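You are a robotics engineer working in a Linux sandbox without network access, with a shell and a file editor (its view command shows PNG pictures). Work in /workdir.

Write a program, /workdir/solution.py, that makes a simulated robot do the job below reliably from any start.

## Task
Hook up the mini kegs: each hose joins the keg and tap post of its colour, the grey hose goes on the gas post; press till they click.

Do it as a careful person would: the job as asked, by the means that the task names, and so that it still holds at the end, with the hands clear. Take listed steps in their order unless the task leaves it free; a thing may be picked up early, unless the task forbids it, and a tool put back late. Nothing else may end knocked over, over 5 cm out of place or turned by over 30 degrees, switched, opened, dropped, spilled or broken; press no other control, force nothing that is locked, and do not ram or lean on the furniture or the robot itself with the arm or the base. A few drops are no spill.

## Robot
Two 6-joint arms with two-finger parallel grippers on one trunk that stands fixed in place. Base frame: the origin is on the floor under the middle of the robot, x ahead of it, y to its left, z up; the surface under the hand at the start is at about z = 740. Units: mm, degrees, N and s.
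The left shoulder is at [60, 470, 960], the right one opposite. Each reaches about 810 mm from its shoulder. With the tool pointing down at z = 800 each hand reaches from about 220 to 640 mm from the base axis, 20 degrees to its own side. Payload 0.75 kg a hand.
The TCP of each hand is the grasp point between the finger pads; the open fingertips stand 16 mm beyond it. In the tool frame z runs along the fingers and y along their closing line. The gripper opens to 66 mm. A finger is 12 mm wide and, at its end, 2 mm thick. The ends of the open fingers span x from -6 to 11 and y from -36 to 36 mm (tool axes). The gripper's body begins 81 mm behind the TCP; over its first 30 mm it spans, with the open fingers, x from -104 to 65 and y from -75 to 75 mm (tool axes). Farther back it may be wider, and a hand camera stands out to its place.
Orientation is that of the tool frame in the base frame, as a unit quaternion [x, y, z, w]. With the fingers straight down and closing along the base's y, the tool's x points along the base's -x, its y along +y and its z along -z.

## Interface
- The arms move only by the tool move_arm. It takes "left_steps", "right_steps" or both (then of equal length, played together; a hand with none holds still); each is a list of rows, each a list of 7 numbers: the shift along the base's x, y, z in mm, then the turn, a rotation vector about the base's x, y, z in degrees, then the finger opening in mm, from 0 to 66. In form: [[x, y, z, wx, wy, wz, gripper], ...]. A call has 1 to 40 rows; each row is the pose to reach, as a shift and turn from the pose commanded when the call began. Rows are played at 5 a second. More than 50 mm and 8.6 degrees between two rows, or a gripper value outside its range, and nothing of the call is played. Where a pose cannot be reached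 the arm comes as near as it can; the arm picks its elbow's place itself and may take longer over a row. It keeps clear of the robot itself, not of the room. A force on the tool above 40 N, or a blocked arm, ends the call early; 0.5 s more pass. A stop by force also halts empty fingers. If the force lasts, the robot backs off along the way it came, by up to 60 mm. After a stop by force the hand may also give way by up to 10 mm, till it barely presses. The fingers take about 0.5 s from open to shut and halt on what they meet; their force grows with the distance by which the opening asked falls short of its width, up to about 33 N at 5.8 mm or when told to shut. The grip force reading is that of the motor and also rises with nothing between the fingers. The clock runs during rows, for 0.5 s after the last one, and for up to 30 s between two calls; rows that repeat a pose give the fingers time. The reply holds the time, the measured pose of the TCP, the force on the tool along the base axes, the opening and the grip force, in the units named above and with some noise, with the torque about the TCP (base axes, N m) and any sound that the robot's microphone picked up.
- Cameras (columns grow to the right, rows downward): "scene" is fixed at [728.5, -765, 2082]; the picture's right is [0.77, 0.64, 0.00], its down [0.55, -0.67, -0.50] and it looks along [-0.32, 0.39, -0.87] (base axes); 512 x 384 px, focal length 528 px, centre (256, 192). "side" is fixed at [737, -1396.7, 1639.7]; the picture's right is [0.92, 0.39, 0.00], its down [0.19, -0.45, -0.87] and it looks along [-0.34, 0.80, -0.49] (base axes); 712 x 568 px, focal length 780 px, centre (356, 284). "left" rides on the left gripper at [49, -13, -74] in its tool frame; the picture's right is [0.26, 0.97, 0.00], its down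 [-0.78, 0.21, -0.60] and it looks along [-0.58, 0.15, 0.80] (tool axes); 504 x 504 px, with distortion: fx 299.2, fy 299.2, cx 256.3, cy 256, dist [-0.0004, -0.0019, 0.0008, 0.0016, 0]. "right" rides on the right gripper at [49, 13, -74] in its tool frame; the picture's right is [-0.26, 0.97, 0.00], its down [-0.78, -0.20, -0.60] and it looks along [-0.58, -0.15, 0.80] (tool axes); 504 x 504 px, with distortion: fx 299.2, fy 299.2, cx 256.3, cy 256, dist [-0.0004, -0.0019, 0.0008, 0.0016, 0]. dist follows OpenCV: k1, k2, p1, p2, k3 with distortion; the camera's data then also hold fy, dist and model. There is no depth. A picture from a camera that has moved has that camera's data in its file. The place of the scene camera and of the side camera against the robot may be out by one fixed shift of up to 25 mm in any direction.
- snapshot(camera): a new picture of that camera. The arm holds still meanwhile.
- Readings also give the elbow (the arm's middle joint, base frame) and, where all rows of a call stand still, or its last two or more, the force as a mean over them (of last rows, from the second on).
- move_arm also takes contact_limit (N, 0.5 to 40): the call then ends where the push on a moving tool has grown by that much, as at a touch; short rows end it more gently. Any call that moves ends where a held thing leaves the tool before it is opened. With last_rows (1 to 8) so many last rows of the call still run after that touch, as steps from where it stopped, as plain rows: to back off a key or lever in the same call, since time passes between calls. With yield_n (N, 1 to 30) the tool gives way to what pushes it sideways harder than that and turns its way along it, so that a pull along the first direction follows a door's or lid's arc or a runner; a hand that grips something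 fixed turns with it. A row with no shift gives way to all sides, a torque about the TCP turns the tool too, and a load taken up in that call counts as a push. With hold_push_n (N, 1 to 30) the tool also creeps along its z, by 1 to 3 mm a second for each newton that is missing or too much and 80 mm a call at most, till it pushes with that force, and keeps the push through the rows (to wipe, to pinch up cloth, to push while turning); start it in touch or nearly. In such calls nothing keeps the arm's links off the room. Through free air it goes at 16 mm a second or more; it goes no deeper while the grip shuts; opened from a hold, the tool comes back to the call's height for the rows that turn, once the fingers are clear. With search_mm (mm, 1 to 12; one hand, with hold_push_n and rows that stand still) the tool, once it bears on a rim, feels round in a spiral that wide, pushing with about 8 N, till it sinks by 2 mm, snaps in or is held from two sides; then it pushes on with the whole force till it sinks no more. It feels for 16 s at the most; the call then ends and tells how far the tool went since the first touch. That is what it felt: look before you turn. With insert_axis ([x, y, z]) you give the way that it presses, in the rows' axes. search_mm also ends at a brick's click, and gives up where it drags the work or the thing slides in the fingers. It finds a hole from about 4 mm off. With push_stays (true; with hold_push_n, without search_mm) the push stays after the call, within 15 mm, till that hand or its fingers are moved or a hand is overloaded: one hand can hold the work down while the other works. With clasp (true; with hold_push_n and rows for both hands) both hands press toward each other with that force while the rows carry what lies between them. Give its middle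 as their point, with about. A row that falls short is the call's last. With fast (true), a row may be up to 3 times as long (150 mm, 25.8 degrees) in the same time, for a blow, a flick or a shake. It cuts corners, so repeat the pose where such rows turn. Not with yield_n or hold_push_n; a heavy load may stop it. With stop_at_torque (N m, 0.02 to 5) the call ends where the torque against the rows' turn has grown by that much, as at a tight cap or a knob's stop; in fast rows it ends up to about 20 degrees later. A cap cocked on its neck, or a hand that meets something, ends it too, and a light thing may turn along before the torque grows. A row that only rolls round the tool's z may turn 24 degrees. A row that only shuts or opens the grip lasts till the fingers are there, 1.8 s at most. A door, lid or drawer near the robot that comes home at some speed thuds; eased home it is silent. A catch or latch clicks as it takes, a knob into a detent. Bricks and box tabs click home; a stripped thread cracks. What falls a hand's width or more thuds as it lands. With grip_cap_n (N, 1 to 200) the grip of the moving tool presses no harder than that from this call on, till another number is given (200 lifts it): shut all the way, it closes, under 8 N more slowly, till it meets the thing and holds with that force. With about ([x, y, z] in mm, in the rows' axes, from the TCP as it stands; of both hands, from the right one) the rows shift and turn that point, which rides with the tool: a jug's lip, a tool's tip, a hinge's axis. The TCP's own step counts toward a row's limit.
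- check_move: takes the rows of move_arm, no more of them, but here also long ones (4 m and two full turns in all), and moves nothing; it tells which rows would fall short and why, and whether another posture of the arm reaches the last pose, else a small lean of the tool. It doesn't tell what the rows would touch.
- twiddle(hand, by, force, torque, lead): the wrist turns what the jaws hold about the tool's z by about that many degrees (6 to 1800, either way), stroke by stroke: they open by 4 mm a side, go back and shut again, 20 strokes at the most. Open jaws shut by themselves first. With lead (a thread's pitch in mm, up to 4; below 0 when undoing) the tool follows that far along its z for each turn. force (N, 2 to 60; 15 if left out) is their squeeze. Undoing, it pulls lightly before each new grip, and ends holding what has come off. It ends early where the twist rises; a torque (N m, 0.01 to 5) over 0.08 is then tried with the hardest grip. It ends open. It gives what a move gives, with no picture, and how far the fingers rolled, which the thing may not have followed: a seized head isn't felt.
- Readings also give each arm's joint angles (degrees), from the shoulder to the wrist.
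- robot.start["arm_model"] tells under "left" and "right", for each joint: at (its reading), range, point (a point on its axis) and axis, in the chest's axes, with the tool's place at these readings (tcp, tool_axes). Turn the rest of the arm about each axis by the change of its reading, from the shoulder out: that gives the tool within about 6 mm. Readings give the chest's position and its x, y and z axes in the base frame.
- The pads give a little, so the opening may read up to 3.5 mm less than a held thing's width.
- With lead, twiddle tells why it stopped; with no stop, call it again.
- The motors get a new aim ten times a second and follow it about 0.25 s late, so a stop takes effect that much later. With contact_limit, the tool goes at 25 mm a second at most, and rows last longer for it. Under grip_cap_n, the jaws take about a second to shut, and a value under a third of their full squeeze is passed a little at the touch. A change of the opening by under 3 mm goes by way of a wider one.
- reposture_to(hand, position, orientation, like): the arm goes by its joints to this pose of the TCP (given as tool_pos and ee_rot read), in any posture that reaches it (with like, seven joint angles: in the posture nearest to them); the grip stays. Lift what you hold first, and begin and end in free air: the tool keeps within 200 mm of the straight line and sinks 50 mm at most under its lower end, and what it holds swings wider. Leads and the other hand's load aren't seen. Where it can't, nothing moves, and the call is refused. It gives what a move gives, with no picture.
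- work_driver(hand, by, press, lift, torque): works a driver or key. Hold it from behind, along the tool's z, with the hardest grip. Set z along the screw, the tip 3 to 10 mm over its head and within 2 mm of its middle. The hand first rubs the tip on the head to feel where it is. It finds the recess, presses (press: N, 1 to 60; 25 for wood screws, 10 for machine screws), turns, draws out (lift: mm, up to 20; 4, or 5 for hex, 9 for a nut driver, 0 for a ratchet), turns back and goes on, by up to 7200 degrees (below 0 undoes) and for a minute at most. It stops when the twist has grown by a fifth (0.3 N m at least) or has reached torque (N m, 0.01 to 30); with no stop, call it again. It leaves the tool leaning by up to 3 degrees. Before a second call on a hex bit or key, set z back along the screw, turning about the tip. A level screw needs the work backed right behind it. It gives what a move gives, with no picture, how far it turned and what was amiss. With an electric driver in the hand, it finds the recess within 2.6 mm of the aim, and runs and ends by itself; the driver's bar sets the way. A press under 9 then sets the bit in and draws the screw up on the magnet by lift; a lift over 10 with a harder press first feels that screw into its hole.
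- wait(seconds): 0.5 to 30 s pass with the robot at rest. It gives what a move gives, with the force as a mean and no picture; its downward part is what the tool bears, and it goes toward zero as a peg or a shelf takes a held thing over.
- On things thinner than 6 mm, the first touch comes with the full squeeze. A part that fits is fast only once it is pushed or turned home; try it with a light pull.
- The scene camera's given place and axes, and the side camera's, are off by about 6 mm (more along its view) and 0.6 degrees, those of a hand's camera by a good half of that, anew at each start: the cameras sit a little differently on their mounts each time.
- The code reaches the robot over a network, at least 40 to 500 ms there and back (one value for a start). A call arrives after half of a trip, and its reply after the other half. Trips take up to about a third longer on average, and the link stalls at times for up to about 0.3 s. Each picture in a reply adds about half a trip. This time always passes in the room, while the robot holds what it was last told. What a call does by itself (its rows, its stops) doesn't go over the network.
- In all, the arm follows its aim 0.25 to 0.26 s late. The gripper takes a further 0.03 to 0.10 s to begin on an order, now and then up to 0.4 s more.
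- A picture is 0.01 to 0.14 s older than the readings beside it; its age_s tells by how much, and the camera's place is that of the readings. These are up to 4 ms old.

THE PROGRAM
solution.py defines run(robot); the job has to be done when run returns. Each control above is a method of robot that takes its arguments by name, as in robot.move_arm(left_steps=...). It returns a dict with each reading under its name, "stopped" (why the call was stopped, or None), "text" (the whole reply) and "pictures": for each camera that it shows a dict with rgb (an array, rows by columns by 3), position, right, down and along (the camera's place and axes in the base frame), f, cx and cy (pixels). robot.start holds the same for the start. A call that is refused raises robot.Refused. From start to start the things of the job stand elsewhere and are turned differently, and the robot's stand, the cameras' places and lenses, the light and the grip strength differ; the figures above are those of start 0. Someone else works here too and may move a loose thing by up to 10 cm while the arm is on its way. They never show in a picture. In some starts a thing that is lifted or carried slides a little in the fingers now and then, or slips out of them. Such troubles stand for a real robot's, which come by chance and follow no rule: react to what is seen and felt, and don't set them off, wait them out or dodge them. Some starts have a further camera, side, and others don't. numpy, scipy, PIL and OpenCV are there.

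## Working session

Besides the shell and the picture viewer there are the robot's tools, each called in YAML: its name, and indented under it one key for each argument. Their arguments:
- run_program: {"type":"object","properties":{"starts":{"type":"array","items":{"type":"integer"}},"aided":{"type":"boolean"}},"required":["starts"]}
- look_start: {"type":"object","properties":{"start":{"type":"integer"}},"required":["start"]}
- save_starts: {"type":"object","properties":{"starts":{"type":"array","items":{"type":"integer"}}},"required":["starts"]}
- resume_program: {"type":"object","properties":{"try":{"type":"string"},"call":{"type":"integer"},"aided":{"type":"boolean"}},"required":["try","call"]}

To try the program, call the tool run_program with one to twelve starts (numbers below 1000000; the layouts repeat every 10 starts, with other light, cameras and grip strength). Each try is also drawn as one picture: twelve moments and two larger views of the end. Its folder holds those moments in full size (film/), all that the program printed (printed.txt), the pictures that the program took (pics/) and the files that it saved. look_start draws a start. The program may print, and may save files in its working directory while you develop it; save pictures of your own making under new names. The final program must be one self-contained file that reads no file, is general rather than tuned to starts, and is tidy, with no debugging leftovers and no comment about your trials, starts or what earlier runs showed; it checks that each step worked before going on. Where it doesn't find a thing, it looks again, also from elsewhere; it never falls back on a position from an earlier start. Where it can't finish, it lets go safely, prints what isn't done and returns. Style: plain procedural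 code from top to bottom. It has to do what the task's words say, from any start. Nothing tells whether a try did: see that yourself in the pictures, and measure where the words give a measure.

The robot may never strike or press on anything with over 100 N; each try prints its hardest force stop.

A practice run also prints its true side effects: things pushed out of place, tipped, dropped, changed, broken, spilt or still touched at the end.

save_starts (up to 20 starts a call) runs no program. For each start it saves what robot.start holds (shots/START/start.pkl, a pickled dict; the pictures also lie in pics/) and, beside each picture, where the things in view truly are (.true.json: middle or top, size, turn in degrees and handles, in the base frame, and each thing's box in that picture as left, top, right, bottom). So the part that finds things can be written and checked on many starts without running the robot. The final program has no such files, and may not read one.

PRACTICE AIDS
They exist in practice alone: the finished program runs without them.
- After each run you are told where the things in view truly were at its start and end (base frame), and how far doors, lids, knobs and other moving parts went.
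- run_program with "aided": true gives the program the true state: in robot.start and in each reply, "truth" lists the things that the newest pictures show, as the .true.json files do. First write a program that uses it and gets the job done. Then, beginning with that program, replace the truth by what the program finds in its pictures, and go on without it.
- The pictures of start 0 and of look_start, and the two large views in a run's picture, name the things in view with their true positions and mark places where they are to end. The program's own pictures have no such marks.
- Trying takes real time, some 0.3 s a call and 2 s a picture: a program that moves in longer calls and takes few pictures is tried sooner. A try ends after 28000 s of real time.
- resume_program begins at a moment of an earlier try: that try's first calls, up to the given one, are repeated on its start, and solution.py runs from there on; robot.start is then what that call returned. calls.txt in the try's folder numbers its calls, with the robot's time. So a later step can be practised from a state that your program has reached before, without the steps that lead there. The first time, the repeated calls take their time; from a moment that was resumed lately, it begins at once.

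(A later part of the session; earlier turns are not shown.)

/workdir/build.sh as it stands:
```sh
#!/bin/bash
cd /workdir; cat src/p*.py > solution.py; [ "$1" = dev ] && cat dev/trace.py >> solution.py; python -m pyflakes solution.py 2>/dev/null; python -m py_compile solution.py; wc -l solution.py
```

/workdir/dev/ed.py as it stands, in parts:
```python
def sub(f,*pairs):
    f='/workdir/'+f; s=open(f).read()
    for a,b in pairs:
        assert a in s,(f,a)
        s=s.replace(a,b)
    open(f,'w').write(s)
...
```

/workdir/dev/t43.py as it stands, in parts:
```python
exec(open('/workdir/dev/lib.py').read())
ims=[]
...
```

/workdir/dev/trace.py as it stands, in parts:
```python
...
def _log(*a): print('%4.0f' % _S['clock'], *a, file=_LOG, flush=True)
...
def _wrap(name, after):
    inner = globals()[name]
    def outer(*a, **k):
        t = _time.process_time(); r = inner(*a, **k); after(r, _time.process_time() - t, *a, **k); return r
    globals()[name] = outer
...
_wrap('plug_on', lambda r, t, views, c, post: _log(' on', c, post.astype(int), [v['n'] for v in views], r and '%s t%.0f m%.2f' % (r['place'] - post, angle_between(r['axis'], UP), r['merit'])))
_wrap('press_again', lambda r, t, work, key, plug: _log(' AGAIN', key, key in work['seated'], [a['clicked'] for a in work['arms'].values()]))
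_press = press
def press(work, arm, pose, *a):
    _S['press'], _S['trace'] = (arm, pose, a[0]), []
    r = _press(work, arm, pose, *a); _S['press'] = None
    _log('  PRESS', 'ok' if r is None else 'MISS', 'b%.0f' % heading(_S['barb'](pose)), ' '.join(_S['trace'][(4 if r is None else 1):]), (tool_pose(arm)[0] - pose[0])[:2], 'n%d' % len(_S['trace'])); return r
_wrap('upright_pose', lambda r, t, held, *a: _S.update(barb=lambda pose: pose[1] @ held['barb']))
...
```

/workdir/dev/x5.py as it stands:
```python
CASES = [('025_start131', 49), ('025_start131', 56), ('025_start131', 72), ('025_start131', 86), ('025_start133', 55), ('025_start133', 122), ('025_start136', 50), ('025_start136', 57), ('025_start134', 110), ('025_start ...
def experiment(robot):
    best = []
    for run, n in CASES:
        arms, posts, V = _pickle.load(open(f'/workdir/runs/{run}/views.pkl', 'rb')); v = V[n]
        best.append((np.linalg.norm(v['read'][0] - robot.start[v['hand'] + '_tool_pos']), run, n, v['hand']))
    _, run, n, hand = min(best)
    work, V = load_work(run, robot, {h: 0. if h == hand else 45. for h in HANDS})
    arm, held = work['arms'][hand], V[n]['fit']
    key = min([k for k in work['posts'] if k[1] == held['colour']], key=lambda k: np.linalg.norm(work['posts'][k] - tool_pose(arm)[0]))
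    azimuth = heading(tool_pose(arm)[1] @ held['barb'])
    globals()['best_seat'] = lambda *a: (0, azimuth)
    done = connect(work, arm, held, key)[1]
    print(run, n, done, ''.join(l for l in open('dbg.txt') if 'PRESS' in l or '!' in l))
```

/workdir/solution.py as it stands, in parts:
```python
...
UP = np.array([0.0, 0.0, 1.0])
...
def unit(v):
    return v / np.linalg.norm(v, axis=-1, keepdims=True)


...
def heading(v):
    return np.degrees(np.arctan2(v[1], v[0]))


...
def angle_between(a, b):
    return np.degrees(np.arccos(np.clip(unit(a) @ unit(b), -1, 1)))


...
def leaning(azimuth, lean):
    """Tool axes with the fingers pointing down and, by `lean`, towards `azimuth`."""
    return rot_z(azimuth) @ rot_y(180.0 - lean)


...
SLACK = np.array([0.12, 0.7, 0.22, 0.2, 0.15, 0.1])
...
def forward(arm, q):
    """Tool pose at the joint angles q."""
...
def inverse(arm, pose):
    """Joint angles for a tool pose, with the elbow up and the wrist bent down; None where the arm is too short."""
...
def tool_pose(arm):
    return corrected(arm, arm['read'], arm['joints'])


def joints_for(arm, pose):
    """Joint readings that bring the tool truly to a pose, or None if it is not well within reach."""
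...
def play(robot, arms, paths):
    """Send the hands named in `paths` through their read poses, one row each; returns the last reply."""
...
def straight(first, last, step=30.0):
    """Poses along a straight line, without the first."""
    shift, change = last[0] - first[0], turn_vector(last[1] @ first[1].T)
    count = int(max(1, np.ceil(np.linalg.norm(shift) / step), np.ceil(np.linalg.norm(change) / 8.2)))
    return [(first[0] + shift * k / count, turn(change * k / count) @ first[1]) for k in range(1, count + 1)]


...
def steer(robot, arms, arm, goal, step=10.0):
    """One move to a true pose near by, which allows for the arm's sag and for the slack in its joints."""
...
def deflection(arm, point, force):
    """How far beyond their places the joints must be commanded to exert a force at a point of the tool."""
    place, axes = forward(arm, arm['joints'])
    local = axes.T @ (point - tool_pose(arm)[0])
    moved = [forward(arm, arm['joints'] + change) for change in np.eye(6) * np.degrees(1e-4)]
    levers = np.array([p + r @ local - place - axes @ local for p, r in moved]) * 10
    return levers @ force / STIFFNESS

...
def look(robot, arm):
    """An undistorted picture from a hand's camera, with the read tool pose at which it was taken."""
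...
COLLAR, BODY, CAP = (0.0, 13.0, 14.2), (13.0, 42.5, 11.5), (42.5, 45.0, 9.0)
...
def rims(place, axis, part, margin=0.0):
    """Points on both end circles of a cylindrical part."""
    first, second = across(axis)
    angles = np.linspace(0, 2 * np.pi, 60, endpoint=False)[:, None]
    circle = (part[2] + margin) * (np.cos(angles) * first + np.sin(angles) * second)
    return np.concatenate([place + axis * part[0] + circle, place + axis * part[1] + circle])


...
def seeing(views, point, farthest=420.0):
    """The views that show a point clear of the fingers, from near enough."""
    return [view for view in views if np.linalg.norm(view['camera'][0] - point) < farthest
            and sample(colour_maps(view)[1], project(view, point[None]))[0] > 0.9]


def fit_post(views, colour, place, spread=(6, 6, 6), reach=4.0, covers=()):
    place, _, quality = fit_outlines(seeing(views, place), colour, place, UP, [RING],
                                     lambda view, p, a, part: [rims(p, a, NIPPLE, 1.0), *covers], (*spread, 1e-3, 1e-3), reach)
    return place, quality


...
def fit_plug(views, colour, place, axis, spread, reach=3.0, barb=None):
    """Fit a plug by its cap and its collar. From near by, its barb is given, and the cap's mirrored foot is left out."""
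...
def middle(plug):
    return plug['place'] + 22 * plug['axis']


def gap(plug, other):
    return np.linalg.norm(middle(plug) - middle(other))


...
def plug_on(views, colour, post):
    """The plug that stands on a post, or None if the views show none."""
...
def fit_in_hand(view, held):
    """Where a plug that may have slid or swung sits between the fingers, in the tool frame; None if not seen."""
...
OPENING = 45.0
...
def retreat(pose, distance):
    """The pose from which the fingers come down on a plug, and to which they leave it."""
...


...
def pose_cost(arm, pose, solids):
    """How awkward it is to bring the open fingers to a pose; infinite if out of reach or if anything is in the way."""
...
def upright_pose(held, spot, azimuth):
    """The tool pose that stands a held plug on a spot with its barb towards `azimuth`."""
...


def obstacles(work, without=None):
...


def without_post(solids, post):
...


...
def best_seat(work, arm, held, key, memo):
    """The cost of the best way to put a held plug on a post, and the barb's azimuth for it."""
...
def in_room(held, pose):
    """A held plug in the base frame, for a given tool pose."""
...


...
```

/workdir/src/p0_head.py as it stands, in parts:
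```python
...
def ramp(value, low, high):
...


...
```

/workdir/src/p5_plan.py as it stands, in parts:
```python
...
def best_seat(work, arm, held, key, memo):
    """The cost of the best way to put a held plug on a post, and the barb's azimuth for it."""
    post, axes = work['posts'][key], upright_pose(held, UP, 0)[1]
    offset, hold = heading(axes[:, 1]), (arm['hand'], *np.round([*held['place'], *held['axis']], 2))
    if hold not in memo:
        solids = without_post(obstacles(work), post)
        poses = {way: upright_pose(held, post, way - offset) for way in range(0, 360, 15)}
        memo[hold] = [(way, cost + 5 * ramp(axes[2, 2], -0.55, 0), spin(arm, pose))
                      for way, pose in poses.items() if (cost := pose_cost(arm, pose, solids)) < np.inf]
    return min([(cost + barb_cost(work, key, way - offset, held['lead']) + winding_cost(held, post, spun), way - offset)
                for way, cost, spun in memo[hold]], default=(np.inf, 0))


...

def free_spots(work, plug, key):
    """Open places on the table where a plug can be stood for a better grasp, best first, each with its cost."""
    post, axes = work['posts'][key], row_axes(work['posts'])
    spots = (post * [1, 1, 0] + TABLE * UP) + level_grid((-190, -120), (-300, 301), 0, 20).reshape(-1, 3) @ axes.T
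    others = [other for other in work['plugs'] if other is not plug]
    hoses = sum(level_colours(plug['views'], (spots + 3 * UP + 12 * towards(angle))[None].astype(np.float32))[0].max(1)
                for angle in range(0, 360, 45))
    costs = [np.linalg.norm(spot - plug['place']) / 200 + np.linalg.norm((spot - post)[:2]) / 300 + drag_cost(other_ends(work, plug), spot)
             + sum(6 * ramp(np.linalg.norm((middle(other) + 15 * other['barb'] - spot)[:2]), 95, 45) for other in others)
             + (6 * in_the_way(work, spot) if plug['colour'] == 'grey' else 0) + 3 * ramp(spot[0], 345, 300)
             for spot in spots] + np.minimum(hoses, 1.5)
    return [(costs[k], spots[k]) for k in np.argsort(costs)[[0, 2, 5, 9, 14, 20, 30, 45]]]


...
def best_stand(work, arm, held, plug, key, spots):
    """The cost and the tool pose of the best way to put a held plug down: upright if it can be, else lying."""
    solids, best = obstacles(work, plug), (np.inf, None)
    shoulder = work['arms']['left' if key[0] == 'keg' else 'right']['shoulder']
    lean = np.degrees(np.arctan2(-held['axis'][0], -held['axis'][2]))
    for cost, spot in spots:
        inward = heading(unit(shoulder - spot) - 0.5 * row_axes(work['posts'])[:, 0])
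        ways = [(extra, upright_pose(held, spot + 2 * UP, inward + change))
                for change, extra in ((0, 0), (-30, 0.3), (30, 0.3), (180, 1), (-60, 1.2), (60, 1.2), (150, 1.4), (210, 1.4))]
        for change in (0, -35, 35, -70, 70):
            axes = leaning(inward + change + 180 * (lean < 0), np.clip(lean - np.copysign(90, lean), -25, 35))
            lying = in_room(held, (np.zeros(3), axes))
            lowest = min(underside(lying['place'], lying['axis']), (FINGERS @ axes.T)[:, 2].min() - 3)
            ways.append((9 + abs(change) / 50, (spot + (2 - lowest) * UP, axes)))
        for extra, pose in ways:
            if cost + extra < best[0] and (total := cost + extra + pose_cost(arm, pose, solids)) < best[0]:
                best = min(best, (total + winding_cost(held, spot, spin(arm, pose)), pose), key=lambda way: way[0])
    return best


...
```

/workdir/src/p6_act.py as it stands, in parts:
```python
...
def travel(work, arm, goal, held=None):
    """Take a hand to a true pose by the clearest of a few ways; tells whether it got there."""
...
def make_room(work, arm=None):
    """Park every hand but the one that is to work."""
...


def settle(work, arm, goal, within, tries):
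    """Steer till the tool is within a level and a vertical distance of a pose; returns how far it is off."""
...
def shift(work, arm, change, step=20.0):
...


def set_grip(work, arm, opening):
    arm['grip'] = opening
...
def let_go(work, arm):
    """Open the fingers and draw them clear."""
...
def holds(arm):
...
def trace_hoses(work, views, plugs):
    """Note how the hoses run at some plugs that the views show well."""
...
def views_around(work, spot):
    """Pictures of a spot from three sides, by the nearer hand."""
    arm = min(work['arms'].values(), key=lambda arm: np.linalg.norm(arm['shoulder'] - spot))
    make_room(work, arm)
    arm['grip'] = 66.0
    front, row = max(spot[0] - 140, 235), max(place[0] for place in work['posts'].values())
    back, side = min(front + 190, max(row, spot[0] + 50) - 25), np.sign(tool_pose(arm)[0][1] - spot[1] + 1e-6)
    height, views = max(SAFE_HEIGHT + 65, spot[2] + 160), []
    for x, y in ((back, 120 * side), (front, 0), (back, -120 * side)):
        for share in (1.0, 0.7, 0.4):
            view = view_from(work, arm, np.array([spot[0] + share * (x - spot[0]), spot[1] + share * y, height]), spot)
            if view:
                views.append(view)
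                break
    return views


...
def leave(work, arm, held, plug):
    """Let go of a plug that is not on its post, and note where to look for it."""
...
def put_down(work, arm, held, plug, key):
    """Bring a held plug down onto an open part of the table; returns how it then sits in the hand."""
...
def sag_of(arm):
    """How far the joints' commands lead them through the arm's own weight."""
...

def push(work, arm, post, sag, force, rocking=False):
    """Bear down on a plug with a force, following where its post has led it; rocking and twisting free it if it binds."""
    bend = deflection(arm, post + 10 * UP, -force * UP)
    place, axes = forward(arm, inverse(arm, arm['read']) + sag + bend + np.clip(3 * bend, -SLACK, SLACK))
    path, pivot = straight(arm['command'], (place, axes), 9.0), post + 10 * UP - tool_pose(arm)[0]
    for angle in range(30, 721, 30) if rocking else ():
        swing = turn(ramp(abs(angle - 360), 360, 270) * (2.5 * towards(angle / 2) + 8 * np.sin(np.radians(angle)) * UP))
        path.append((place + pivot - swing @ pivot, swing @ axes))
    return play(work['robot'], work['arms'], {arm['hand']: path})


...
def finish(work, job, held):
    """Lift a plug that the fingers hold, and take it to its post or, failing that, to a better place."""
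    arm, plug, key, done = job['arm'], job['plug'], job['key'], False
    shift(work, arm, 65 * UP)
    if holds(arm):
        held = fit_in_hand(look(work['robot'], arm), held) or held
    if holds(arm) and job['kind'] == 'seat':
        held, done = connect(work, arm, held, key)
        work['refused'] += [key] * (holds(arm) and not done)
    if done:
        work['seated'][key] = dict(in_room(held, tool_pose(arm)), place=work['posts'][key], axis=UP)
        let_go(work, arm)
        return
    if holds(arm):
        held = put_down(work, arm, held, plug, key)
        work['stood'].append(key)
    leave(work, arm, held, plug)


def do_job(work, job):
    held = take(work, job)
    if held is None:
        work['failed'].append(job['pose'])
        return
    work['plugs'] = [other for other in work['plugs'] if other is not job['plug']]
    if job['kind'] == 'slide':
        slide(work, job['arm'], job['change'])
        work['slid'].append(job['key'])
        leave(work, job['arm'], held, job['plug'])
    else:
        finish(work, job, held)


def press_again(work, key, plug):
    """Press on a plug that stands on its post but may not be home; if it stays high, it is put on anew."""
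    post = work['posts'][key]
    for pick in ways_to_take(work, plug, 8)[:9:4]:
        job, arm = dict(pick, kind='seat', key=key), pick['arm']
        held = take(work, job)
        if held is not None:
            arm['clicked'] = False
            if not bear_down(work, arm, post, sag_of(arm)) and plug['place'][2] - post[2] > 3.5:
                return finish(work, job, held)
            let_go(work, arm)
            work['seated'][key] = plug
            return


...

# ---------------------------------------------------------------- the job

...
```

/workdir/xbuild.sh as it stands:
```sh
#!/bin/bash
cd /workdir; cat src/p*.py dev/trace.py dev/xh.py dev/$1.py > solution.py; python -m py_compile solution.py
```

```bash
cd /workdir && sed -n 100,140p src/p5_plan.py; cat src/p2_calib.py | head -120; sed -n 1,171p src/p3_find.py
```

```text
            + ramp(joints[4], 35, 14) + 0.5 * ramp(abs(joints[5]), 90, 170) + 1.5 * ramp(abs(joints[3]), 35, 150))


# ---------------------------------------------------------------- choosing what to do

# Ways to hold a plug: how far above its mouth, the lean of the fingers against its axis, and what that costs.
HOLDS = [(27, -20, 0.5), (26, 0, 0.0), (27, 15, 0.0), (27, 30, 0.2), (26, 45, 0.5), (25, 58, 1.2),
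         (9, 45, 2.0), (8, 55, 2.2), (7, 70, 2.6), (7, 90, 3.0), (7, -90, 3.5), (7, -70, 3.5), (8, -55, 3.5), (9, -45, 3.5)]
SIDE_TILTS = [(0, 0.0), (-12, 0.7), (12, 0.7), (-24, 2.2), (24, 2.2)]
STAND_COST = 3.0
HOSE_LENGTH = 595.0


def is_upright(plug):
    return plug['axis'][2] > 0.8


def grasp_pose(plug, grasp):
    """The tool pose of a grasp, and how the plug then sits in the tool frame."""
    height, lean, azimuth, side = grasp
    first = plug['barb'] if is_upright(plug) else unit(plug['axis'] * plug['axis'][2] - UP)
    frame = np.array([first, np.cross(plug['axis'], first), plug['axis']]).T @ rot_z(azimuth)
    level = frame @ rot_y(180 - lean)
    axes = turn(frame[:, 0] * side) @ level
    held = dict(colour=plug['colour'], axis=level.T @ plug['axis'], barb=level.T @ plug['barb'], lead=plug['lead'],
                width=2 * (BODY if height > COLLAR[1] else COLLAR)[2])
    held['place'] = PAD - height * held['axis']
    return (plug['place'] + (height + abs(side) / 8) * plug['axis'] - axes @ PAD, axes), held


def grasp_cost(work, plug, pose, held):
    """A grasp should leave the barb free, catch no hose, and differ from those that have failed."""
    if pose[1][2, 2] > -0.4:
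        return np.inf
    shut = FINGERS - np.sign(FINGERS) * [0, (OPENING - held['width']) / 2, 0]
    coming = FINGERS + 12 * (retreat(pose, 1)[0] - pose[0]) @ pose[1]
    room = clearance(np.concatenate([shut, (shut + FINGERS) / 2, FINGERS, coming]), plug_solids(held)[:1])
    x, y, back = np.abs((plug['cloud'] - pose[0]) @ pose[1] - [3, 0, 19]).T
    level = ((plug['cloud'] - pose[0]) @ pose[1][:, 2] < 19) & (x < 7 + 0.27 * back) & (y > held['width'] / 2 - 2)
    pinched, pushed = np.sum(level & (y < OPENING / 2 + 1)), np.sum(level & (y < OPENING / 2 + 3 + 0.44 * back))
    failures = sum(np.linalg.norm(pose[0] - place) < 25 and np.trace(pose[1].T @ axes) > 2.8 for place, axes in work['failed'])

# ---------------------------------------------------------------- pictures and calibration

# Survey poses of the left hand (x, y, z, azimuth, lean); the right hand's are their mirror image.
SURVEY = [(330, 20, 1000, 0, 0), (320, 130, 950, -25, -10), (300, 280, 950, 5, -15), (330, 430, 990, 20, -10),
          (430, 440, 1000, -75, 0), (450, 320, 1015, -5, 35), (400, 250, 1000, 65, 10), (460, 270, 1015, -50, 25),
          (450, 190, 1015, 20, 8), (440, 100, 1015, -35, 15)]
WOOD = np.array([170.0, 131.0, 86.0])


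def look(robot, arm):
    """An undistorted picture from a hand's camera, with the read tool pose at which it was taken."""
    picture = robot.snapshot(camera=arm['hand'])['pictures'][arm['hand']]
    lens = np.array([[picture['f'], 0, picture['cx']], [0, picture.get('fy', picture['f']), picture['cy']], [0, 0, 1]])
    rgb = cv2.undistort(np.ascontiguousarray(picture['rgb']), lens, np.array(picture.get('dist', [0.0] * 5)))
    axes = picture_axes(picture) @ arm['mount'][1].T
    view = dict(hand=arm['hand'], rgb=rgb, focal=np.diag(lens)[:2], centre=lens[:2, 2], joints=arm['joints'],
                read=(picture['position'] - axes @ arm['mount'][0], axes), opening=arm['opening'])
    place_view(arm, view)
    return view


def camera_pose(arm, view, error):
    """True tool pose and true camera pose of a view, for given joint offsets and mount errors."""
    place, axes = corrected(arm, view['read'], view['joints'], error)
    return (place, axes), (place + axes @ (arm['mount'][0] + error[9:]), axes @ turn(error[6:9]) @ arm['mount'][1])


def place_view(arm, view):
    view['tool'], view['camera'] = camera_pose(arm, view, arm['error'])
    view['gain'] = arm['gain']


def project(view, points, camera=None):
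    """Pixels of points; what is behind the camera lands far outside the picture."""
    place, axes = camera or view['camera']
    local = (points - place) @ axes
    return np.where(local[..., 2:] > 5, local[..., :2] / np.maximum(local[..., 2:], 5), -9) * view['focal'] + view['centre']


def rays(view, pixels, camera=None):
    flat = (pixels - view['centre']) / view['focal']
    return np.concatenate([flat, np.ones_like(flat[..., :1])], -1) @ (camera or view['camera'])[1].T


def on_level(view, pixels, height, camera=None):
    """Where the lines of sight through pixels meet a level plane."""
    place, along = (camera or view['camera'])[0], rays(view, pixels, camera)
    return place + along * (height - place[2]) / np.minimum(along[..., 2:], -1e-3)


def sample(image, pixels):
    """Interpolated values of an image at an array of pixels; zero outside."""
    flat = pixels.reshape(-1, 2).astype(np.float32)
    padded = np.concatenate([flat, np.zeros((-len(flat) % 1024, 2), np.float32)]).reshape(-1, 1024, 2)
    values = cv2.remap(image, padded, None, cv2.INTER_LINEAR)
    return values.reshape(-1, *image.shape[2:])[:len(flat)].reshape(*pixels.shape[:-1], *image.shape[2:])


def level_grid(x_range, y_range, height, step):
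    x, y = np.meshgrid(np.arange(*x_range, step), np.arange(*y_range, step), indexing='ij')
    return np.stack([x, y, np.full(x.shape, height)], -1).astype(np.float32)


def grain_features(view):
    """Features of the table's grain, found in the picture as it would look from straight above."""
    y = view['camera'][0][1]
    pixels = project(view, level_grid((220, 720), (y - 330, y + 330), TABLE, 1.0)).astype(np.float32)
    top = np.log(cv2.GaussianBlur(sample(view['rgb'], pixels), (0, 0), 0.8).astype(np.float32) + 4)
    light, tint = top.mean(2), top[..., :2] - top[..., 1:]
    lit = light > np.percentile(light, 95) - 0.8
    mask = lit & (np.linalg.norm(tint - np.median(tint[lit], axis=0), axis=2) < 0.22)
    mask = cv2.erode(cv2.morphologyEx(mask.astype(np.uint8), cv2.MORPH_CLOSE, np.ones((3, 3))), np.ones((9, 9)))
    smooth = cv2.GaussianBlur(light * mask, (0, 0), 7) / (cv2.GaussianBlur(mask.astype(np.float32), (0, 0), 7) + 1e-4)
    grain = np.clip(128 + 1500 * cv2.GaussianBlur((light - smooth) * mask, (0, 0), 0.7), 0, 255).astype(np.uint8)
    keys, codes = cv2.SIFT_create(1500, contrastThreshold=0.02).detectAndCompute(grain, cv2.erode(mask, np.ones((7, 7))))
    if len(keys) < 20:
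        return None
    found = sample(pixels, np.array([key.pt for key in keys])).astype(float)
    return found, on_level(view, found, TABLE)[:, :2], codes


def match_grain(first, second):
    """Pixels in two views that show the same spots of the table."""
    if first is None or second is None:
        return None
    gaps = 2 * 512.0 ** 2 - 2 * first[2] @ second[2].T
    gaps[np.abs(first[1][:, None, 1] - second[1][None, :, 1]) > 130] = 1e9
    best = np.argpartition(gaps, 1, axis=1)[:, :2]
    near = np.take_along_axis(gaps, best, 1)
    a = np.flatnonzero((near[:, 0] < 0.64 * near[:, 1]) & (near[:, 0] <= gaps.min(0)[best[:, 0]]))
    b = best[a, 0]
    if len(a) < 12:
        return None
    plane, agree = cv2.findHomography(first[1][a], second[1][b], cv2.RANSAC, 1.5)
    if plane is None or agree.sum() < 12:
        return None
    keep = np.flatnonzero(agree)
    stretch = np.linalg.lstsq(np.c_[first[1][a[keep]], np.ones(len(keep))], second[1][b[keep]], rcond=None)[0][:2]
    if np.abs(stretch - np.eye(2)).max() > 0.45:
        return None
    keep = keep[::1 + len(keep) // 50]
    return first[0][a[keep]], second[0][b[keep]]


def robust_fit(residuals, guess, spread, scales, begin=None, step=1e-2):
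    """Gauss-Newton fit of values that lie within about `spread` of `guess`, with outliers beyond `scales` muted."""
    values = (guess if begin is None else begin).copy()
    for scale in scales:
        base = residuals(values)
        slope = np.array([residuals(values + step * e) - base for e in np.eye(len(values))]).T / step
        weighted = slope.T / (1 + (base / scale) ** 2)
        values -= np.linalg.solve(weighted @ slope + np.diag(spread ** -2.0),
                                  weighted @ base + (values - guess) / spread ** 2)
    return values


def finger_corners(side, opening, length):
    """Corners of a finger's end in the tool frame: [tip, back][far inner, near inner, near outer, far outer]."""
    corners = np.array([[(-1.7 - 0.349 * back, 0.1 + 0.094 * back, 16 - back), (8.2 + 0.199 * back, 0.1 + 0.094 * back, 16 - back),

# ---------------------------------------------------------------- finding posts and plugs

COLOURS = ('red', 'yellow', 'blue', 'grey')
# Parts as (foot, top, radius) along the axis: a plug from its mouth, a post from the top of its ring.
COLLAR, BODY, CAP = (0.0, 13.0, 14.2), (13.0, 42.5, 11.5), (42.5, 45.0, 9.0)
RING, NIPPLE = (-4.0, 0.0, 13.0), (0.0, 20.0, 6.6)
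BARB_HEIGHT = 32.0
PAD = np.array([3.0, 0.0, 10.0])  # where the fingers bear best, in the tool frame


def colour_maps(view):
    """How well each pixel fits each of the COLOURS, and whether it is clear of the fingers."""
    if 'maps' not in view:
        raw = cv2.GaussianBlur(view['rgb'].astype(np.float32), (0, 0), 0.6)
        rgb, bleached = raw * view['gain'].astype(np.float32), ramp(raw[..., 0], 240, 253)
        hue, saturation, value = cv2.split(cv2.cvtColor(rgb / 255, cv2.COLOR_RGB2HSV))
        warm, golden = cv2.split(-np.diff(np.log(rgb + 4), axis=2))
        lit = ramp(value, 0.12, 0.22)
        red = ramp(np.abs(wrap(hue - 355)), 24, 14) * ramp(saturation, 0.2, 0.38) * lit
        blue = ramp(np.abs(hue - 219), 26, 15) * ramp(saturation, 0.13, 0.27) * lit
        yellow = ramp(golden - 1.6 * warm, 0.06, 0.18) * ramp(golden - 0.2 * bleached, 0.22, 0.38) * ramp(warm, -0.15, -0.05) * lit
        grey = ramp(saturation, 0.28, 0.14) * ramp(value, 0.26, 0.38) * ramp(value, 0.85, 0.73) * (1 - blue) * (1 - red)
        clear = np.ones(hue.shape, np.uint8)
        for side in (-1, 1):
            corners = project(view, finger_corners(side, view['opening'], 70).reshape(8, 3) @ view['tool'][1].T + view['tool'][0])
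            cv2.fillConvexPoly(clear, cv2.convexHull(corners.astype(np.int32)), 0)
        clear = cv2.erode(clear, np.ones((7, 7)), borderValue=0)
        view['maps'] = np.array([red, yellow, blue, grey], np.float32) * clear
        view['clear'] = clear.astype(np.float32)
    return view['maps'], view['clear']


def disc(width):
    return cv2.getStructuringElement(cv2.MORPH_ELLIPSE, (width, width))


def annulus(inner, outer, step):
    reach = np.arange(-int(outer / step) - 1, int(outer / step) + 2) * step
    radius = np.hypot(*np.meshgrid(reach, reach))
    shape = ramp(outer - radius, -step / 2, step / 2) * ramp(radius - inner, -step / 2, step / 2)
    return (shape / shape.sum()).astype(np.float32)


def level_colours(views, grid):
    """Mean colour fit at the points of a level grid, over the views that look down on them."""
    total, weights = 0.0, 0.15
    for view in views:
        maps, clear = colour_maps(view)
        pixels, sight = project(view, grid), view['camera'][0] - grid
        distance = np.linalg.norm(sight, axis=-1)
        weight = (ramp(sight[..., 2] / distance, 0.35, 0.8) * np.minimum(1, 280 / distance) ** 2).astype(np.float32)
        total = total + sample(cv2.merge(list(maps)), pixels) * weight[..., None]
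        weights = weights + sample(clear, pixels) * weight
    return total / weights[..., None]


def round_spots(layers, inner, outer, step):
    """How much each place looks like a filled ring of these radii with nothing of its colour around it."""
    return (cv2.filter2D(layers, -1, annulus(inner, outer, step))
            - cv2.filter2D(layers, -1, annulus(outer + 2.5, outer + 7, step)))


def across(axis):
    x, y, z = axis
    first = unit(np.array([y, -x, 0] if abs(z) < 0.7 else [0, z, -y]))
    return first, np.array([[0, -z, y], [z, 0, -x], [-y, x, 0]]) @ first


def rims(place, axis, part, margin=0.0):
    """Points on both end circles of a cylindrical part."""
    first, second = across(axis)
    angles = np.linspace(0, 2 * np.pi, 60, endpoint=False)[:, None]
    circle = (part[2] + margin) * (np.cos(angles) * first + np.sin(angles) * second)
    return np.concatenate([place + axis * part[0] + circle, place + axis * part[1] + circle])


def outline_edges(view, colour, place, axis, part, hiders, reach):
    """Outward normals of a coloured part's outline, and how far along each the picture has its edge."""
    angles = np.linspace(0, 2 * np.pi, 48, endpoint=False)
    normals = np.stack([np.cos(angles), np.sin(angles)], 1)
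    corners = project(view, rims(place, axis, part))
    points = corners[np.argmax(normals @ corners.T, 1)]
    steps = np.arange(-reach - 3, reach + 3.1, 0.5)
    lines = points[:, None] + normals[:, None] * steps[:, None]
    maps, clear = colour_maps(view)
    usable = sample(clear, lines)[:, [len(steps) // 2 - 6, len(steps) // 2 + 6]].min(1) > 0.99
    for hider in hiders:
        hull = cv2.convexHull(project(view, hider).astype(np.float32))
        usable &= np.array([cv2.pointPolygonTest(hull, tuple(map(float, p)), False) < 0 for p in points])
    sideways = normals[:, None, ::-1] * [1, -1]
    profile = sum(sample(view['rgb'], lines + k * sideways).astype(float) for k in (-1, 0, 1)) / 3
    fit = sample(maps[COLOURS.index(colour)], lines)
    slope = np.linalg.norm(profile[:, 8:-4] - profile[:, 4:-8], axis=2)
    drop = np.maximum(fit[:, 1:-11], fit[:, 3:-9]) * (1.08 - np.minimum(fit[:, 11:-1], fit[:, 9:-3]))
    peak = np.zeros(slope.shape, bool)
    peak[:, 1:-1] = (slope[:, 1:-1] >= slope[:, :-2]) & (slope[:, 1:-1] > slope[:, 2:])
    merit = peak * np.minimum(slope, 45) * drop * np.exp(-0.5 * (steps[6:-6] / reach) ** 2)
    best, row = np.clip(np.argmax(merit, 1), 1, slope.shape[1] - 2), np.arange(len(points))
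    before, at, after = slope[row, best - 1], slope[row, best], slope[row, best + 1]
    offset = steps[6:-6][best] + 0.25 * (before - after) / np.minimum(before - 2 * at + after, -1e-6)
    found = usable & (merit[row, best] > 5)
    return normals[found], (np.sum(normals * points, 1) + offset)[found], usable.sum()


def fit_outlines(views, colour, place, axis, parts, hiders, spread, reach=4.0):
    """Move and tip a round thing till the outlines of its coloured parts lie on the pictures' edges.

    `spread` says how far it may be off (three shifts, two tilts), `hiders(view, place, axis, part)` gives the
    solids that may cover a part. Returns its place, its axis and the share of the visible outline that fits.
    """
    first, second = across(axis)
    values, edges = np.zeros(5), []

    def moved(trial):
        tipped = unit(axis + np.radians(trial[3]) * first + np.radians(trial[4]) * second)
        return place + trial[:3] + 22 * (axis - tipped), tipped

    def residuals(trial):
        corners = {part: rims(*moved(trial), part) for part in parts}
        return np.concatenate([np.zeros(1)] + [(np.max(normals @ project(view, corners[part]).T, 1) - seen) / max(1, zoom / 2)
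                                               for view, part, zoom, normals, seen, _ in edges])

    for width in (reach, reach / 2, 0.8, 0.5):
        now, edges = moved(values), []
        for view in views:
            zoom = view['focal'][0] / np.linalg.norm(now[0] - view['camera'][0])
            edges += [(view, part, zoom, *outline_edges(view, colour, *now, part, hiders(view, *now, part), round(1.5 + width * zoom)))
                      for part in parts]
        values = robust_fit(residuals, np.zeros(5), np.array(spread) / 3, [2 + 2 * width, 1 + width, 0.5 + width / 2], values)
    visible = sum(edge[-1] for edge in edges)
    return *moved(values), (np.sum(np.abs(residuals(values)) < 1.5) - 1) / max(visible, 20)


def seeing(views, point, farthest=420.0):
    """The views that show a point clear of the fingers, from near enough."""
    return [view for view in views if np.linalg.norm(view['camera'][0] - point) < farthest
            and sample(colour_maps(view)[1], project(view, point[None]))[0] > 0.9]


def fit_post(views, colour, place, spread=(6, 6, 6), reach=4.0, covers=()):
    place, _, quality = fit_outlines(seeing(views, place), colour, place, UP, [RING],
                                     lambda view, p, a, part: [rims(p, a, NIPPLE, 1.0), *covers], (*spread, 1e-3, 1e-3), reach)
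    return place, quality


def find_posts(views):
    """The top middle of each post's ring, by (kind, colour). All posts stand in one row; the kegs' are the high ones."""
    heights = np.arange(TABLE + 58, TABLE + 200, 4.0)
    grids = np.array([level_grid((440, 660), (-560, 560), height, 2.5) for height in heights])
    spots = np.array([round_spots(level_colours(views, grid), 6, 13, 2.5) for grid in grids])
    posts = {}
    for kind, colours in (('keg', ('red', 'blue', 'yellow')), ('tap', ('red', 'blue', 'yellow', 'grey'))):
        for colour in colours:
            zone = (grids[..., 2] > TABLE + 130) == (kind == 'keg')
            for (other, _), place in posts.items():
                zone &= np.linalg.norm(grids[..., :2] - place[:2], axis=-1) > 40
                zone &= (np.abs(grids[..., 2] - place[2]) < 10) | (other != kind)
            if len(posts) > 1:
                first, second = list(posts.values())[:2]
                zone &= np.abs((grids - first) @ unit(np.cross(second - first, UP))) < 12
                zone &= np.min([np.abs(grids[..., 1] - place[1]) for place in posts.values()], axis=0) < 240
            left = spots[..., COLOURS.index(colour)] * zone
            for _ in range(4):
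                spot, likeness = grids[np.unravel_index(np.argmax(left), left.shape)].astype(float), left.max()
                place, quality = fit_post(views, colour, spot)
                if likeness > 0.1 and quality > 0.35:
                    posts[kind, colour] = place
                    break
                left[np.linalg.norm(grids - spot, axis=-1) < 20] = 0
    return posts
```

```bash
cd /workdir && cat dev/ed.py && cp -r src src_v4 && cat > /tmp/e1.py <<'EOF'
import sys; sys.path.insert(0, '/workdir/dev')
from ed import *
f = '/workdir/src/p6_act.py'
s = open(f).read()
a, b = s.index('def push(work'), s.index('def do_job(work')
new = '''def push(work, arm, point, sag, force):
    """Bear down on a point with a force, following where the plug has led the hand; tells whether that went smoothly."""
    bend = deflection(arm, point, -force * UP)
    pose = forward(arm, inverse(arm, arm['read']) + sag + bend + np.clip(3 * bend, -SLACK, SLACK))
    return not play(work['robot'], work['arms'], {arm['hand']: straight(arm['command'], pose, 9.0)})['stopped']


def press(work, arm, pose, post):
    """Lower a held plug that hovers over its post onto it, and press; tells whether the hand got far enough down."""
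    def offset():
        return tool_pose(arm)[0] - pose[0]

    def lower(distance):
        steer(work['robot'], work['arms'], arm, (tool_pose(arm)[0] - distance * UP, tool_pose(arm)[1]), 5.0)

    steer(work['robot'], work['arms'], arm, (pose[0] + 22 * UP, pose[1]), 5.0)
    sag = sag_of(arm)
    steer(work['robot'], work['arms'], arm, (pose[0] + 8 * UP, pose[1]), 5.0)
    if offset()[2] > 15:
        lower(6)
    if offset()[2] > 15:
        return False
    lower(offset()[2] - 1)
    for force in (7, 12, 17, 21):
        if (arm['clicked'] or not holds(arm) or not push(work, arm, post + 10 * UP, sag, force)
                or not -1 < offset()[2] < 9.5 or np.linalg.norm(offset()[:2]) > 7):
            break
    push(work, arm, post + 10 * UP, sag, 0)
    return offset()[2] < 11


def press_cap(work, plug):
    """Press a plug that stands on its post home with the shut fingertips; tells whether it clicked."""
    def pose_on(top, azimuth, lean):
        return top - leaning(azimuth, lean) @ [3.2 + 5 * np.sign(lean), 0, 16], leaning(azimuth, lean)

    solids, ways = obstacles(work), []
    for arm in work['arms'].values():
        for way in [(azimuth, lean) for azimuth in range(0, 360, 15) for lean in (-10, 10, 25, 40)]:
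            pose = pose_on(plug['place'] + CAP[1] * UP, *way)
            if (cost := pose_cost(arm, pose, solids)) < np.inf:
                ways.append((cost + abs(way[1]) / 30 + np.abs(joints_for(arm, pose) - arm['joints']).max() / 150, arm, way, pose))
    for _, arm, way, pose in sorted(ways, key=lambda way: way[0])[:8:7]:
        make_room(work, arm)
        arm.update(grip=OPENING, clicked=False)
        if not travel(work, arm, retreat(pose, 40)):
            continue
        place, axis, quality = fit_plug([look(work['robot'], arm)], plug['colour'], plug['place'] + 3 * UP, UP, (9, 9, 2, 3, 3), 6.0)
        if quality < 0.45:
            continue
        top = place + CAP[1] * axis
        pose = pose_on(top, *way)
        set_grip(work, arm, 0.0)
        if settle(work, arm, (pose[0] + 8 * UP, pose[1]), (1.2, 3), 4) < 5:
            sag = sag_of(arm)
            steer(work['robot'], work['arms'], arm, (pose[0] - 4 * UP, pose[1]), 5.0)
            for force in (9, 15, 20, 25, 30):
                if arm['clicked'] or np.linalg.norm((tool_pose(arm)[0] - pose[0])[:2]) > 6 or not push(work, arm, top, sag, force):
                    break
            push(work, arm, top, sag, 0)
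        shift(work, arm, 50 * UP)
        set_grip(work, arm, OPENING)
        if arm['clicked']:
            return True
    return False


def sight_post(work, arm, held, key, pose):
    """Hover near a post with its plug; returns how the plug sits in the hand and where the post is, or None."""
    post, back = work['posts'][key], unit(pose[1][:, 0] * [1, 1, 0])
    high, low = (pose[0] + 58 * UP - 10 * back, pose[1]), (pose[0] + 34 * UP + 18 * back, pose[1])
    if not travel(work, arm, retreat(pose, 60) if joints_for(arm, high) is None else high, held):
        return None
    for closer in (False, True):
        if not holds(arm) or closer and settle(work, arm, low, (4, 4), 2) == np.inf:
            return None
        view = look(work['robot'], arm)
        seen = fit_in_hand(view, held)
        if seen is None and held['width'] > 2 * BODY[2]:
            return None
        held = seen or held
        carried = in_room(held, view['tool'])
        covers = [rims(carried['place'], carried['axis'], part, 1.5) for part in (COLLAR, BODY)]
        place, quality = fit_post([view], key[1], post, (5, 5, 2), 5.0, covers)
        if quality > 0.5 or angle_between(carried['axis'], UP) > 15:
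            return held, place if quality > 0.5 else post
    return held, post


def connect(work, arm, held, key):
    """Carry a held plug to its post and press it on; returns the hold, and whether the plug is on."""
    nudges = [0.0, -3.5, 3.5]
    for _ in range(6):
        cost, azimuth = best_seat(work, arm, held, key, {})
        if cost == np.inf or not holds(arm) or not nudges:
            break
        sighted = sight_post(work, arm, held, key, upright_pose(held, work['posts'][key], azimuth))
        if sighted is None:
            continue
        held, post = sighted
        carried = in_room(held, tool_pose(arm))
        target = post + nudges[0] * unit(np.cross(tool_pose(arm)[1][:, 1], UP))
        pose = upright_pose(held, target, heading(carried['barb']))
        if angle_between(carried['axis'], UP) > 15 or pose_cost(arm, pose, without_post(obstacles(work), post)) == np.inf:
            continue
        if settle(work, arm, (pose[0] + 30 * UP, pose[1]), (1.0, 4), 5) > 6 or not holds(arm):
            continue
        if press(work, arm, pose, target):
            if arm['clicked'] or not holds(arm):
                return held, True
            held = fit_in_hand(look(work['robot'], arm), held) or held
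            carried = in_room(held, tool_pose(arm))
            if carried['place'][2] - post[2] < 11 and gap(carried, dict(place=post + 5 * UP, axis=UP)) < 11:
                return held, True
        nudges = nudges[1:]
        settle(work, arm, (pose[0] + 40 * UP, pose[1]), (5, 12), 2)
    return held, False


def finish(work, job, held):
    """Lift a plug that the fingers hold, and take it to its post or, failing that, to a better place."""
    arm, plug, key, on = job['arm'], job['plug'], job['key'], False
    shift(work, arm, 65 * UP)
    arm['clicked'] = False
    if holds(arm):
        held = fit_in_hand(look(work['robot'], arm), held) or held
    if holds(arm) and job['kind'] == 'seat':
        held, on = connect(work, arm, held, key)
        work['refused'] += [key] * (holds(arm) and not on)
    if on:
        plug = work['seated'][key] = dict(in_room(held, tool_pose(arm)), place=work['posts'][key], axis=UP)
        let_go(work, arm)
        plug['clicked'] = arm['clicked'] or press_cap(work, plug)
        if not plug['clicked']:
            check_post(work, key, views_around(work, middle(plug)))
        return
    if holds(arm):
        held = put_down(work, arm, held, plug, key)
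        work['stood'].append(key)
    leave(work, arm, held, plug)


'''
s = s[:a] + new + s[b:]
a, b = s.index('def press_again(work'), s.index('# ---------------------------------------------------------------- the job')
new = '''def check_post(work, key, views):
    """A plug that has come off its post counts as loose again, as does one that stays high and will not click."""
    post = work['posts'][key]
    views = seeing(views, post + 22 * UP)
    if len(views) < 2:
        return
    plug, before = plug_on(views, key[1], post), work['seated'].pop(key, {})
    if plug is None:
        return
    rise, clicked = plug['place'][2] - post[2], before.get('clicked', False)
    work['seated'][key] = dict(plug, place=post, axis=UP)
    if not clicked or rise > 1.5:
        clicked |= press_cap(work, work['seated'][key])
    work['seated'][key]['clicked'] = clicked
    if not clicked and rise > 2.5:
        del work['seated'][key]
        work['plugs'].append(plug)
        work['refused'].append(key)
        trace_hoses(work, views, [plug])


def check_posts(work):
    views = []
    for key, post in sorted(work['posts'].items(), key=lambda item: item[1][1]):
        if len(seeing(views, post + 22 * UP, 310)) < 3:
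            views = views_around(work, post + 22 * UP)
        check_post(work, key, views)


'''
s = s[:a] + new + s[b:]
open(f, 'w').write(s)

f = '/workdir/dev/trace.py'
s = open(f).read()
s = s.replace("_wrap('press_again', lambda r, t, work, key, plug: _log(' AGAIN', key, key in work['seated'], [a['clicked'] for a in work['arms'].values()]))\n", '''_press_cap = press_cap
def press_cap(work, plug):
    _S['cap'], _S['trace'] = plug['place'], []
    r = _press_cap(work, plug); _S['cap'] = None
    _log('  CAP', r, ' '.join(_S['trace'])); return r
_push = push
def push(work, arm, point, sag, force):
    if _S.get('cap') is not None: _S['press'] = (arm, (point - tool_pose(arm)[1] @ [3.2 - 5 * np.sign(tool_pose(arm)[1][2, 0]), 0, 16], 0), _S['cap'])
    r = _push(work, arm, point, sag, force)
    if _S.get('cap') is not None:
        if force == 0: _S['trace'].append('%s %s|' % (arm['hand'][0], (tool_pose(arm)[0] - _S['press'][1][0])[:2]))
        _S['press'] = None
    return r
''')
s = s.replace("'ok' if r is None else 'MISS'", "'ok' if arm['clicked'] else 'ON' if r else 'MISS'").replace("(4 if r is None else 1)", "(3 if arm['clicked'] else 1)")
open(f, 'w').write(s)

f = '/workdir/dev/x5.py'
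s = open(f).read()
s = s[:s.index("    done = connect")] + '''    _p = push
    def weak(work, arm, point, sag, force): return _p(work, arm, point, sag, min(force, WEAK) if arm['opening'] > 10 else force)
    globals()['push'] = weak
    held, on = connect(work, arm, held, key)
    if on:
        plug = work['seated'][key] = dict(in_room(held, tool_pose(arm)), place=work['posts'][key], axis=UP)
        let_go(work, arm)
        plug['clicked'] = arm['clicked'] or press_cap(work, plug)
    print(run, n, on, ''.join(l for l in open('dbg.txt') if any(w in l for w in ('PRESS', '!', 'CAP', 'refit', 'post'))))
WEAK = 7
'''
open(f, 'w').write(s)
EOF
python /tmp/e1.py && ./xbuild.sh x5 && python -m pyflakes solution.py | head; ls runs | tail -30 | tr '\n' ' '
```

```text
def sub(f,*pairs):
    f='/workdir/'+f; s=open(f).read()
    for a,b in pairs:
        assert a in s,(f,a)
        s=s.replace(a,b)
    open(f,'w').write(s)
def swap(f,first,last,new):
    f='/workdir/'+f; s=open(f).read(); a=s.index(first); b=s.index(last,a+1) if last else len(s)
    open(f,'w').write(s[:a]+new+s[b:])
021_start121 021_start122 021_start123 021_start124 021_start125 021_start126 021_start127 021_start128 021_start129 023_start126 024_start120 025_start131 025_start132 025_start133 025_start134 025_start135 025_start136 026_start131 027_start131 028_start131 029_start131 030_start131 031_start131 032_start131 033_start131 034_start131 035_start133 036_start136 037_start136 038_start132 
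python3.13: No module named pyflakes
```

resume_program:
  try: "025_start131"
  call: 119
  aided: true

```text
start 131: the program ran to its end; ended at 298 s after 28 calls; force stops 0; side effects: none; picture: runs/039_start131/film.png
truly, at the start (base frame, mm): yellow hose middle [257.0, -33.0, 752.0]; yellow hose plug middle [304.0, 233.0, 762.0], turned -93.0 degrees; yellow hose plug middle [305.0, -327.0, 762.0], turned -129.0 degrees; red hose middle [385.0, 161.0, 750.0]; red hose plug middle [430.0, 357.0, 762.0], turned 163.0 degrees; red hose plug middle [362.0, -146.0, 762.0], turned -177.0 degrees; blue hose middle [394.0, 91.0, 755.0]; blue hose plug middle [354.0, 342.0, 762.0], turned 149.0 degrees; blue hose plug middle [445.0, -201.0, 762.0], turned -114.0 degrees; grey gas hose middle [477.0, -469.0, 800.0]; grey hose plug middle [332.0, -435.0, 762.0], turned 59.0 degrees
truly, at the end (base frame, mm): yellow hose middle [257.0, -33.0, 752.0]; yellow hose plug middle [304.0, 233.0, 762.0], turned -93.0 degrees; yellow hose plug middle [305.0, -327.0, 762.0], turned -129.0 degrees; red hose middle [385.0, 161.0, 750.0]; red hose plug middle [430.0, 357.0, 762.0], turned 163.0 degrees; red hose plug middle [362.0, -146.0, 762.0], turned -177.0 degrees; blue hose middle [458.0, 51.0, 856.0]; blue hose plug middle [534.0, 266.0, 941.0], turned -15.0 degrees; blue hose plug middle [530.0, -192.0, 845.0], turned -71.0 degrees; grey gas hose middle [477.0, -469.0, 800.0]; grey hose plug middle [332.0, -435.0, 762.0], turned 59.0 degrees
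025_start131 49 True  268   post [-0.4  0.5  0. ] q0.38
 271   post [0. 0. 0.] q0.00
 282   PRESS ON b-165 12/6N<11,t2> 5/12N<5,t3> 5/6N<5,t2> 5/9N<5,t2> 5/9N<5,t2> 5/10N<5,t1> 5/-1N<5,t1> [-1.   0.8] n8
 287   refit #3 [-1.7 -0.3  0.4] q0.85
 298   CAP True 0/12N<4,t0> -4/16N<0,t3>* -3/1N<0,t3> r [-2.4 -0.7]|
```

resume_program:
  try: "025_start133"
  call: 427
  aided: true

```text
start 133: the program ran to its end; ended at 843 s after 0 calls; force stops 4, the hardest at 56 N; side effects: none; picture: runs/040_start133/film.png
truly, at the start (base frame, mm): yellow hose middle [311.0, -130.0, 754.0]; yellow hose plug middle [306.0, 178.0, 763.0], turned -32.0 degrees; yellow hose plug middle [312.0, -382.0, 762.0], turned 38.0 degrees; red hose middle [356.0, 92.0, 754.0]; red hose plug middle [305.0, 346.0, 762.0], turned -95.0 degrees; red hose plug middle [462.0, -202.0, 763.0], turned -153.0 degrees; blue hose middle [422.0, 4.0, 757.0]; blue hose plug middle [358.0, 289.0, 763.0], turned 79.0 degrees; blue hose plug middle [450.0, -257.0, 762.0], turned 5.0 degrees; grey gas hose middle [463.0, -397.0, 816.0]; grey hose plug middle [452.0, -301.0, 762.0], turned -123.0 degrees
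truly, at the end (base frame, mm): yellow hose middle [423.0, -101.0, 797.0]; yellow hose plug middle [447.0, 147.0, 755.0], turned 154.0 degrees; yellow hose plug middle [412.0, -316.0, 756.0], turned 130.0 degrees; red hose middle [508.0, -80.0, 800.0]; red hose plug middle [553.0, -46.0, 944.0], turned 57.0 degrees; red hose plug middle [409.0, -193.0, 754.0], turned 176.0 degrees; blue hose middle [485.0, -29.0, 883.0]; blue hose plug middle [531.0, 217.0, 941.0], turned -54.0 degrees; blue hose plug middle [539.0, -241.0, 851.0], turned 78.0 degrees; grey gas hose middle [515.0, -455.0, 802.0]; grey hose plug middle [397.0, -439.0, 762.0], turned 54.0 degrees
025_start133 122 False
```

resume_program:
  try: "025_start131"
  call: 372
  aided: true

```text
start 131: the program ran to its end; ended at 669 s after 0 calls; force stops 2, the hardest at 45 N; side effects: none; picture: runs/041_start131/film.png
truly, at the start (base frame, mm): yellow hose middle [257.0, -33.0, 752.0]; yellow hose plug middle [304.0, 233.0, 762.0], turned -93.0 degrees; yellow hose plug middle [305.0, -327.0, 762.0], turned -129.0 degrees; red hose middle [385.0, 161.0, 750.0]; red hose plug middle [430.0, 357.0, 762.0], turned 163.0 degrees; red hose plug middle [362.0, -146.0, 762.0], turned -177.0 degrees; blue hose middle [394.0, 91.0, 755.0]; blue hose plug middle [354.0, 342.0, 762.0], turned 149.0 degrees; blue hose plug middle [445.0, -201.0, 762.0], turned -114.0 degrees; grey gas hose middle [477.0, -469.0, 800.0]; grey hose plug middle [332.0, -435.0, 762.0], turned 59.0 degrees
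truly, at the end (base frame, mm): yellow hose middle [480.0, -27.0, 825.0]; yellow hose plug middle [530.0, 142.0, 941.0], turned -110.0 degrees; yellow hose plug middle [602.0, -208.0, 769.0], turned -49.0 degrees; red hose middle [413.0, 109.0, 783.0]; red hose plug middle [450.0, 85.0, 761.0], turned 163.0 degrees; red hose plug middle [364.0, -91.0, 762.0], turned -178.0 degrees; blue hose middle [470.0, 53.0, 843.0]; blue hose plug middle [534.0, 266.0, 941.0], turned -15.0 degrees; blue hose plug middle [530.0, -191.0, 845.0], turned -78.0 degrees; grey gas hose middle [477.0, -469.0, 800.0]; grey hose plug middle [332.0, -435.0, 762.0], turned 59.0 degrees
025_start131 86 False
```

resume_program:
  try: "025_start135"
  call: 206
  aided: true

```text
start 135: the program ran to its end; ended at 555 s after 30 calls; force stops 0; side effects: none; picture: runs/042_start135/film.png
truly, at the start (base frame, mm): yellow hose middle [280.0, -115.0, 749.0]; yellow hose plug middle [311.0, 178.0, 762.0], turned 25.0 degrees; yellow hose plug middle [304.0, -378.0, 762.0], turned -109.0 degrees; red hose middle [395.0, -34.0, 751.0]; red hose plug middle [372.0, 247.0, 762.0], turned 90.0 degrees; red hose plug middle [408.0, -287.0, 762.0], turned -42.0 degrees; blue hose middle [455.0, 59.0, 753.0]; blue hose plug middle [358.0, 290.0, 762.0], turned 101.0 degrees; blue hose plug middle [450.0, -248.0, 762.0], turned 178.0 degrees; grey gas hose middle [519.0, -472.0, 801.0]; grey hose plug middle [425.0, -395.0, 762.0], turned 100.0 degrees
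truly, at the end (base frame, mm): yellow hose middle [280.0, -115.0, 749.0]; yellow hose plug middle [311.0, 178.0, 762.0], turned 25.0 degrees; yellow hose plug middle [304.0, -378.0, 762.0], turned -109.0 degrees; red hose middle [443.0, -87.0, 829.0]; red hose plug middle [536.0, -44.0, 943.0], turned 19.0 degrees; red hose plug middle [532.0, -174.0, 844.0], turned -40.0 degrees; blue hose middle [447.0, -29.0, 847.0]; blue hose plug middle [532.0, 216.0, 941.0], turned -42.0 degrees; blue hose plug middle [530.0, -240.0, 845.0], turned -89.0 degrees; grey gas hose middle [499.0, -465.0, 800.0]; grey hose plug middle [387.0, -459.0, 762.0], turned 156.0 degrees
025_start135 67 True  515   post [-0.3  1.4  0.2] q0.65
 533   PRESS ON b-135 13/6N<11,t1> 7/13N<5,t2> 7/7N<5,t3> 7/9N<5,t3> 7/10N<5,t3> 7/10N<5,t3> 7/-2N<5,t3> [ 1.9 -0.2] n8
 539   refit #2 [0.1 0.6 1.7] q0.76
 555   CAP True 2/11N<5,t3> 1/16N<4,t2> -3/19N<-1,t0>* -2/-2N<-1,t0> r [-0.8 -0.2]|
```

```bash
cd /workdir && cat > /tmp/e2.py <<'EOF'
import sys; sys.path.insert(0, '/workdir/dev')
from ed import *
sub('src/p5_plan.py',
 ("def free_spots(work, plug, key):", '''def nearer_arm(work, spot):
    return min(work['arms'].values(), key=lambda arm: np.linalg.norm(arm['shoulder'] - spot))


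def free_spots(work, plug, key):'''),
 ("""+ 3 * ramp(spot[0], 345, 300)
""", """+ 3 * ramp(spot[0], 345, 300)
             + 4 * ramp(np.linalg.norm(spot - nearer_arm(work, post)['shoulder']), 540, 700)
"""),
 ("shoulder = work['arms']['left' if key[0] == 'keg' else 'right']['shoulder']", "shoulder = nearer_arm(work, work['posts'][key])['shoulder']"),
 ("cost + 5 * ramp(axes[2, 2], -0.55, 0), spin", "cost + 5 * ramp(axes[2, 2], -0.55, 0) + 0.6 * ramp(axes[2, 2], -0.85, -0.7), spin"))
sub('src/p6_act.py', ("arm = min(work['arms'].values(), key=lambda arm: np.linalg.norm(arm['shoulder'] - spot))", "arm = nearer_arm(work, spot)"))
EOF
python /tmp/e2.py; ./build.sh dev; cat dev/brief.sh
```

```text
1819 solution.py
#!/bin/bash
# short digest of run logs
for d in /workdir/runs/$1*; do echo "== $(basename $d)"; grep -E "FAILED|!|MISS|LEFT|LOST|SEARCH|END|None|STAND|SLIDE|AGAIN|settle off|grip (0|[0-9]|1[0-9]|2[5-9]|3[0-9])\.|n1[0-9]$" $d/dbg.txt | cut -c1-${2:-200}; done
```

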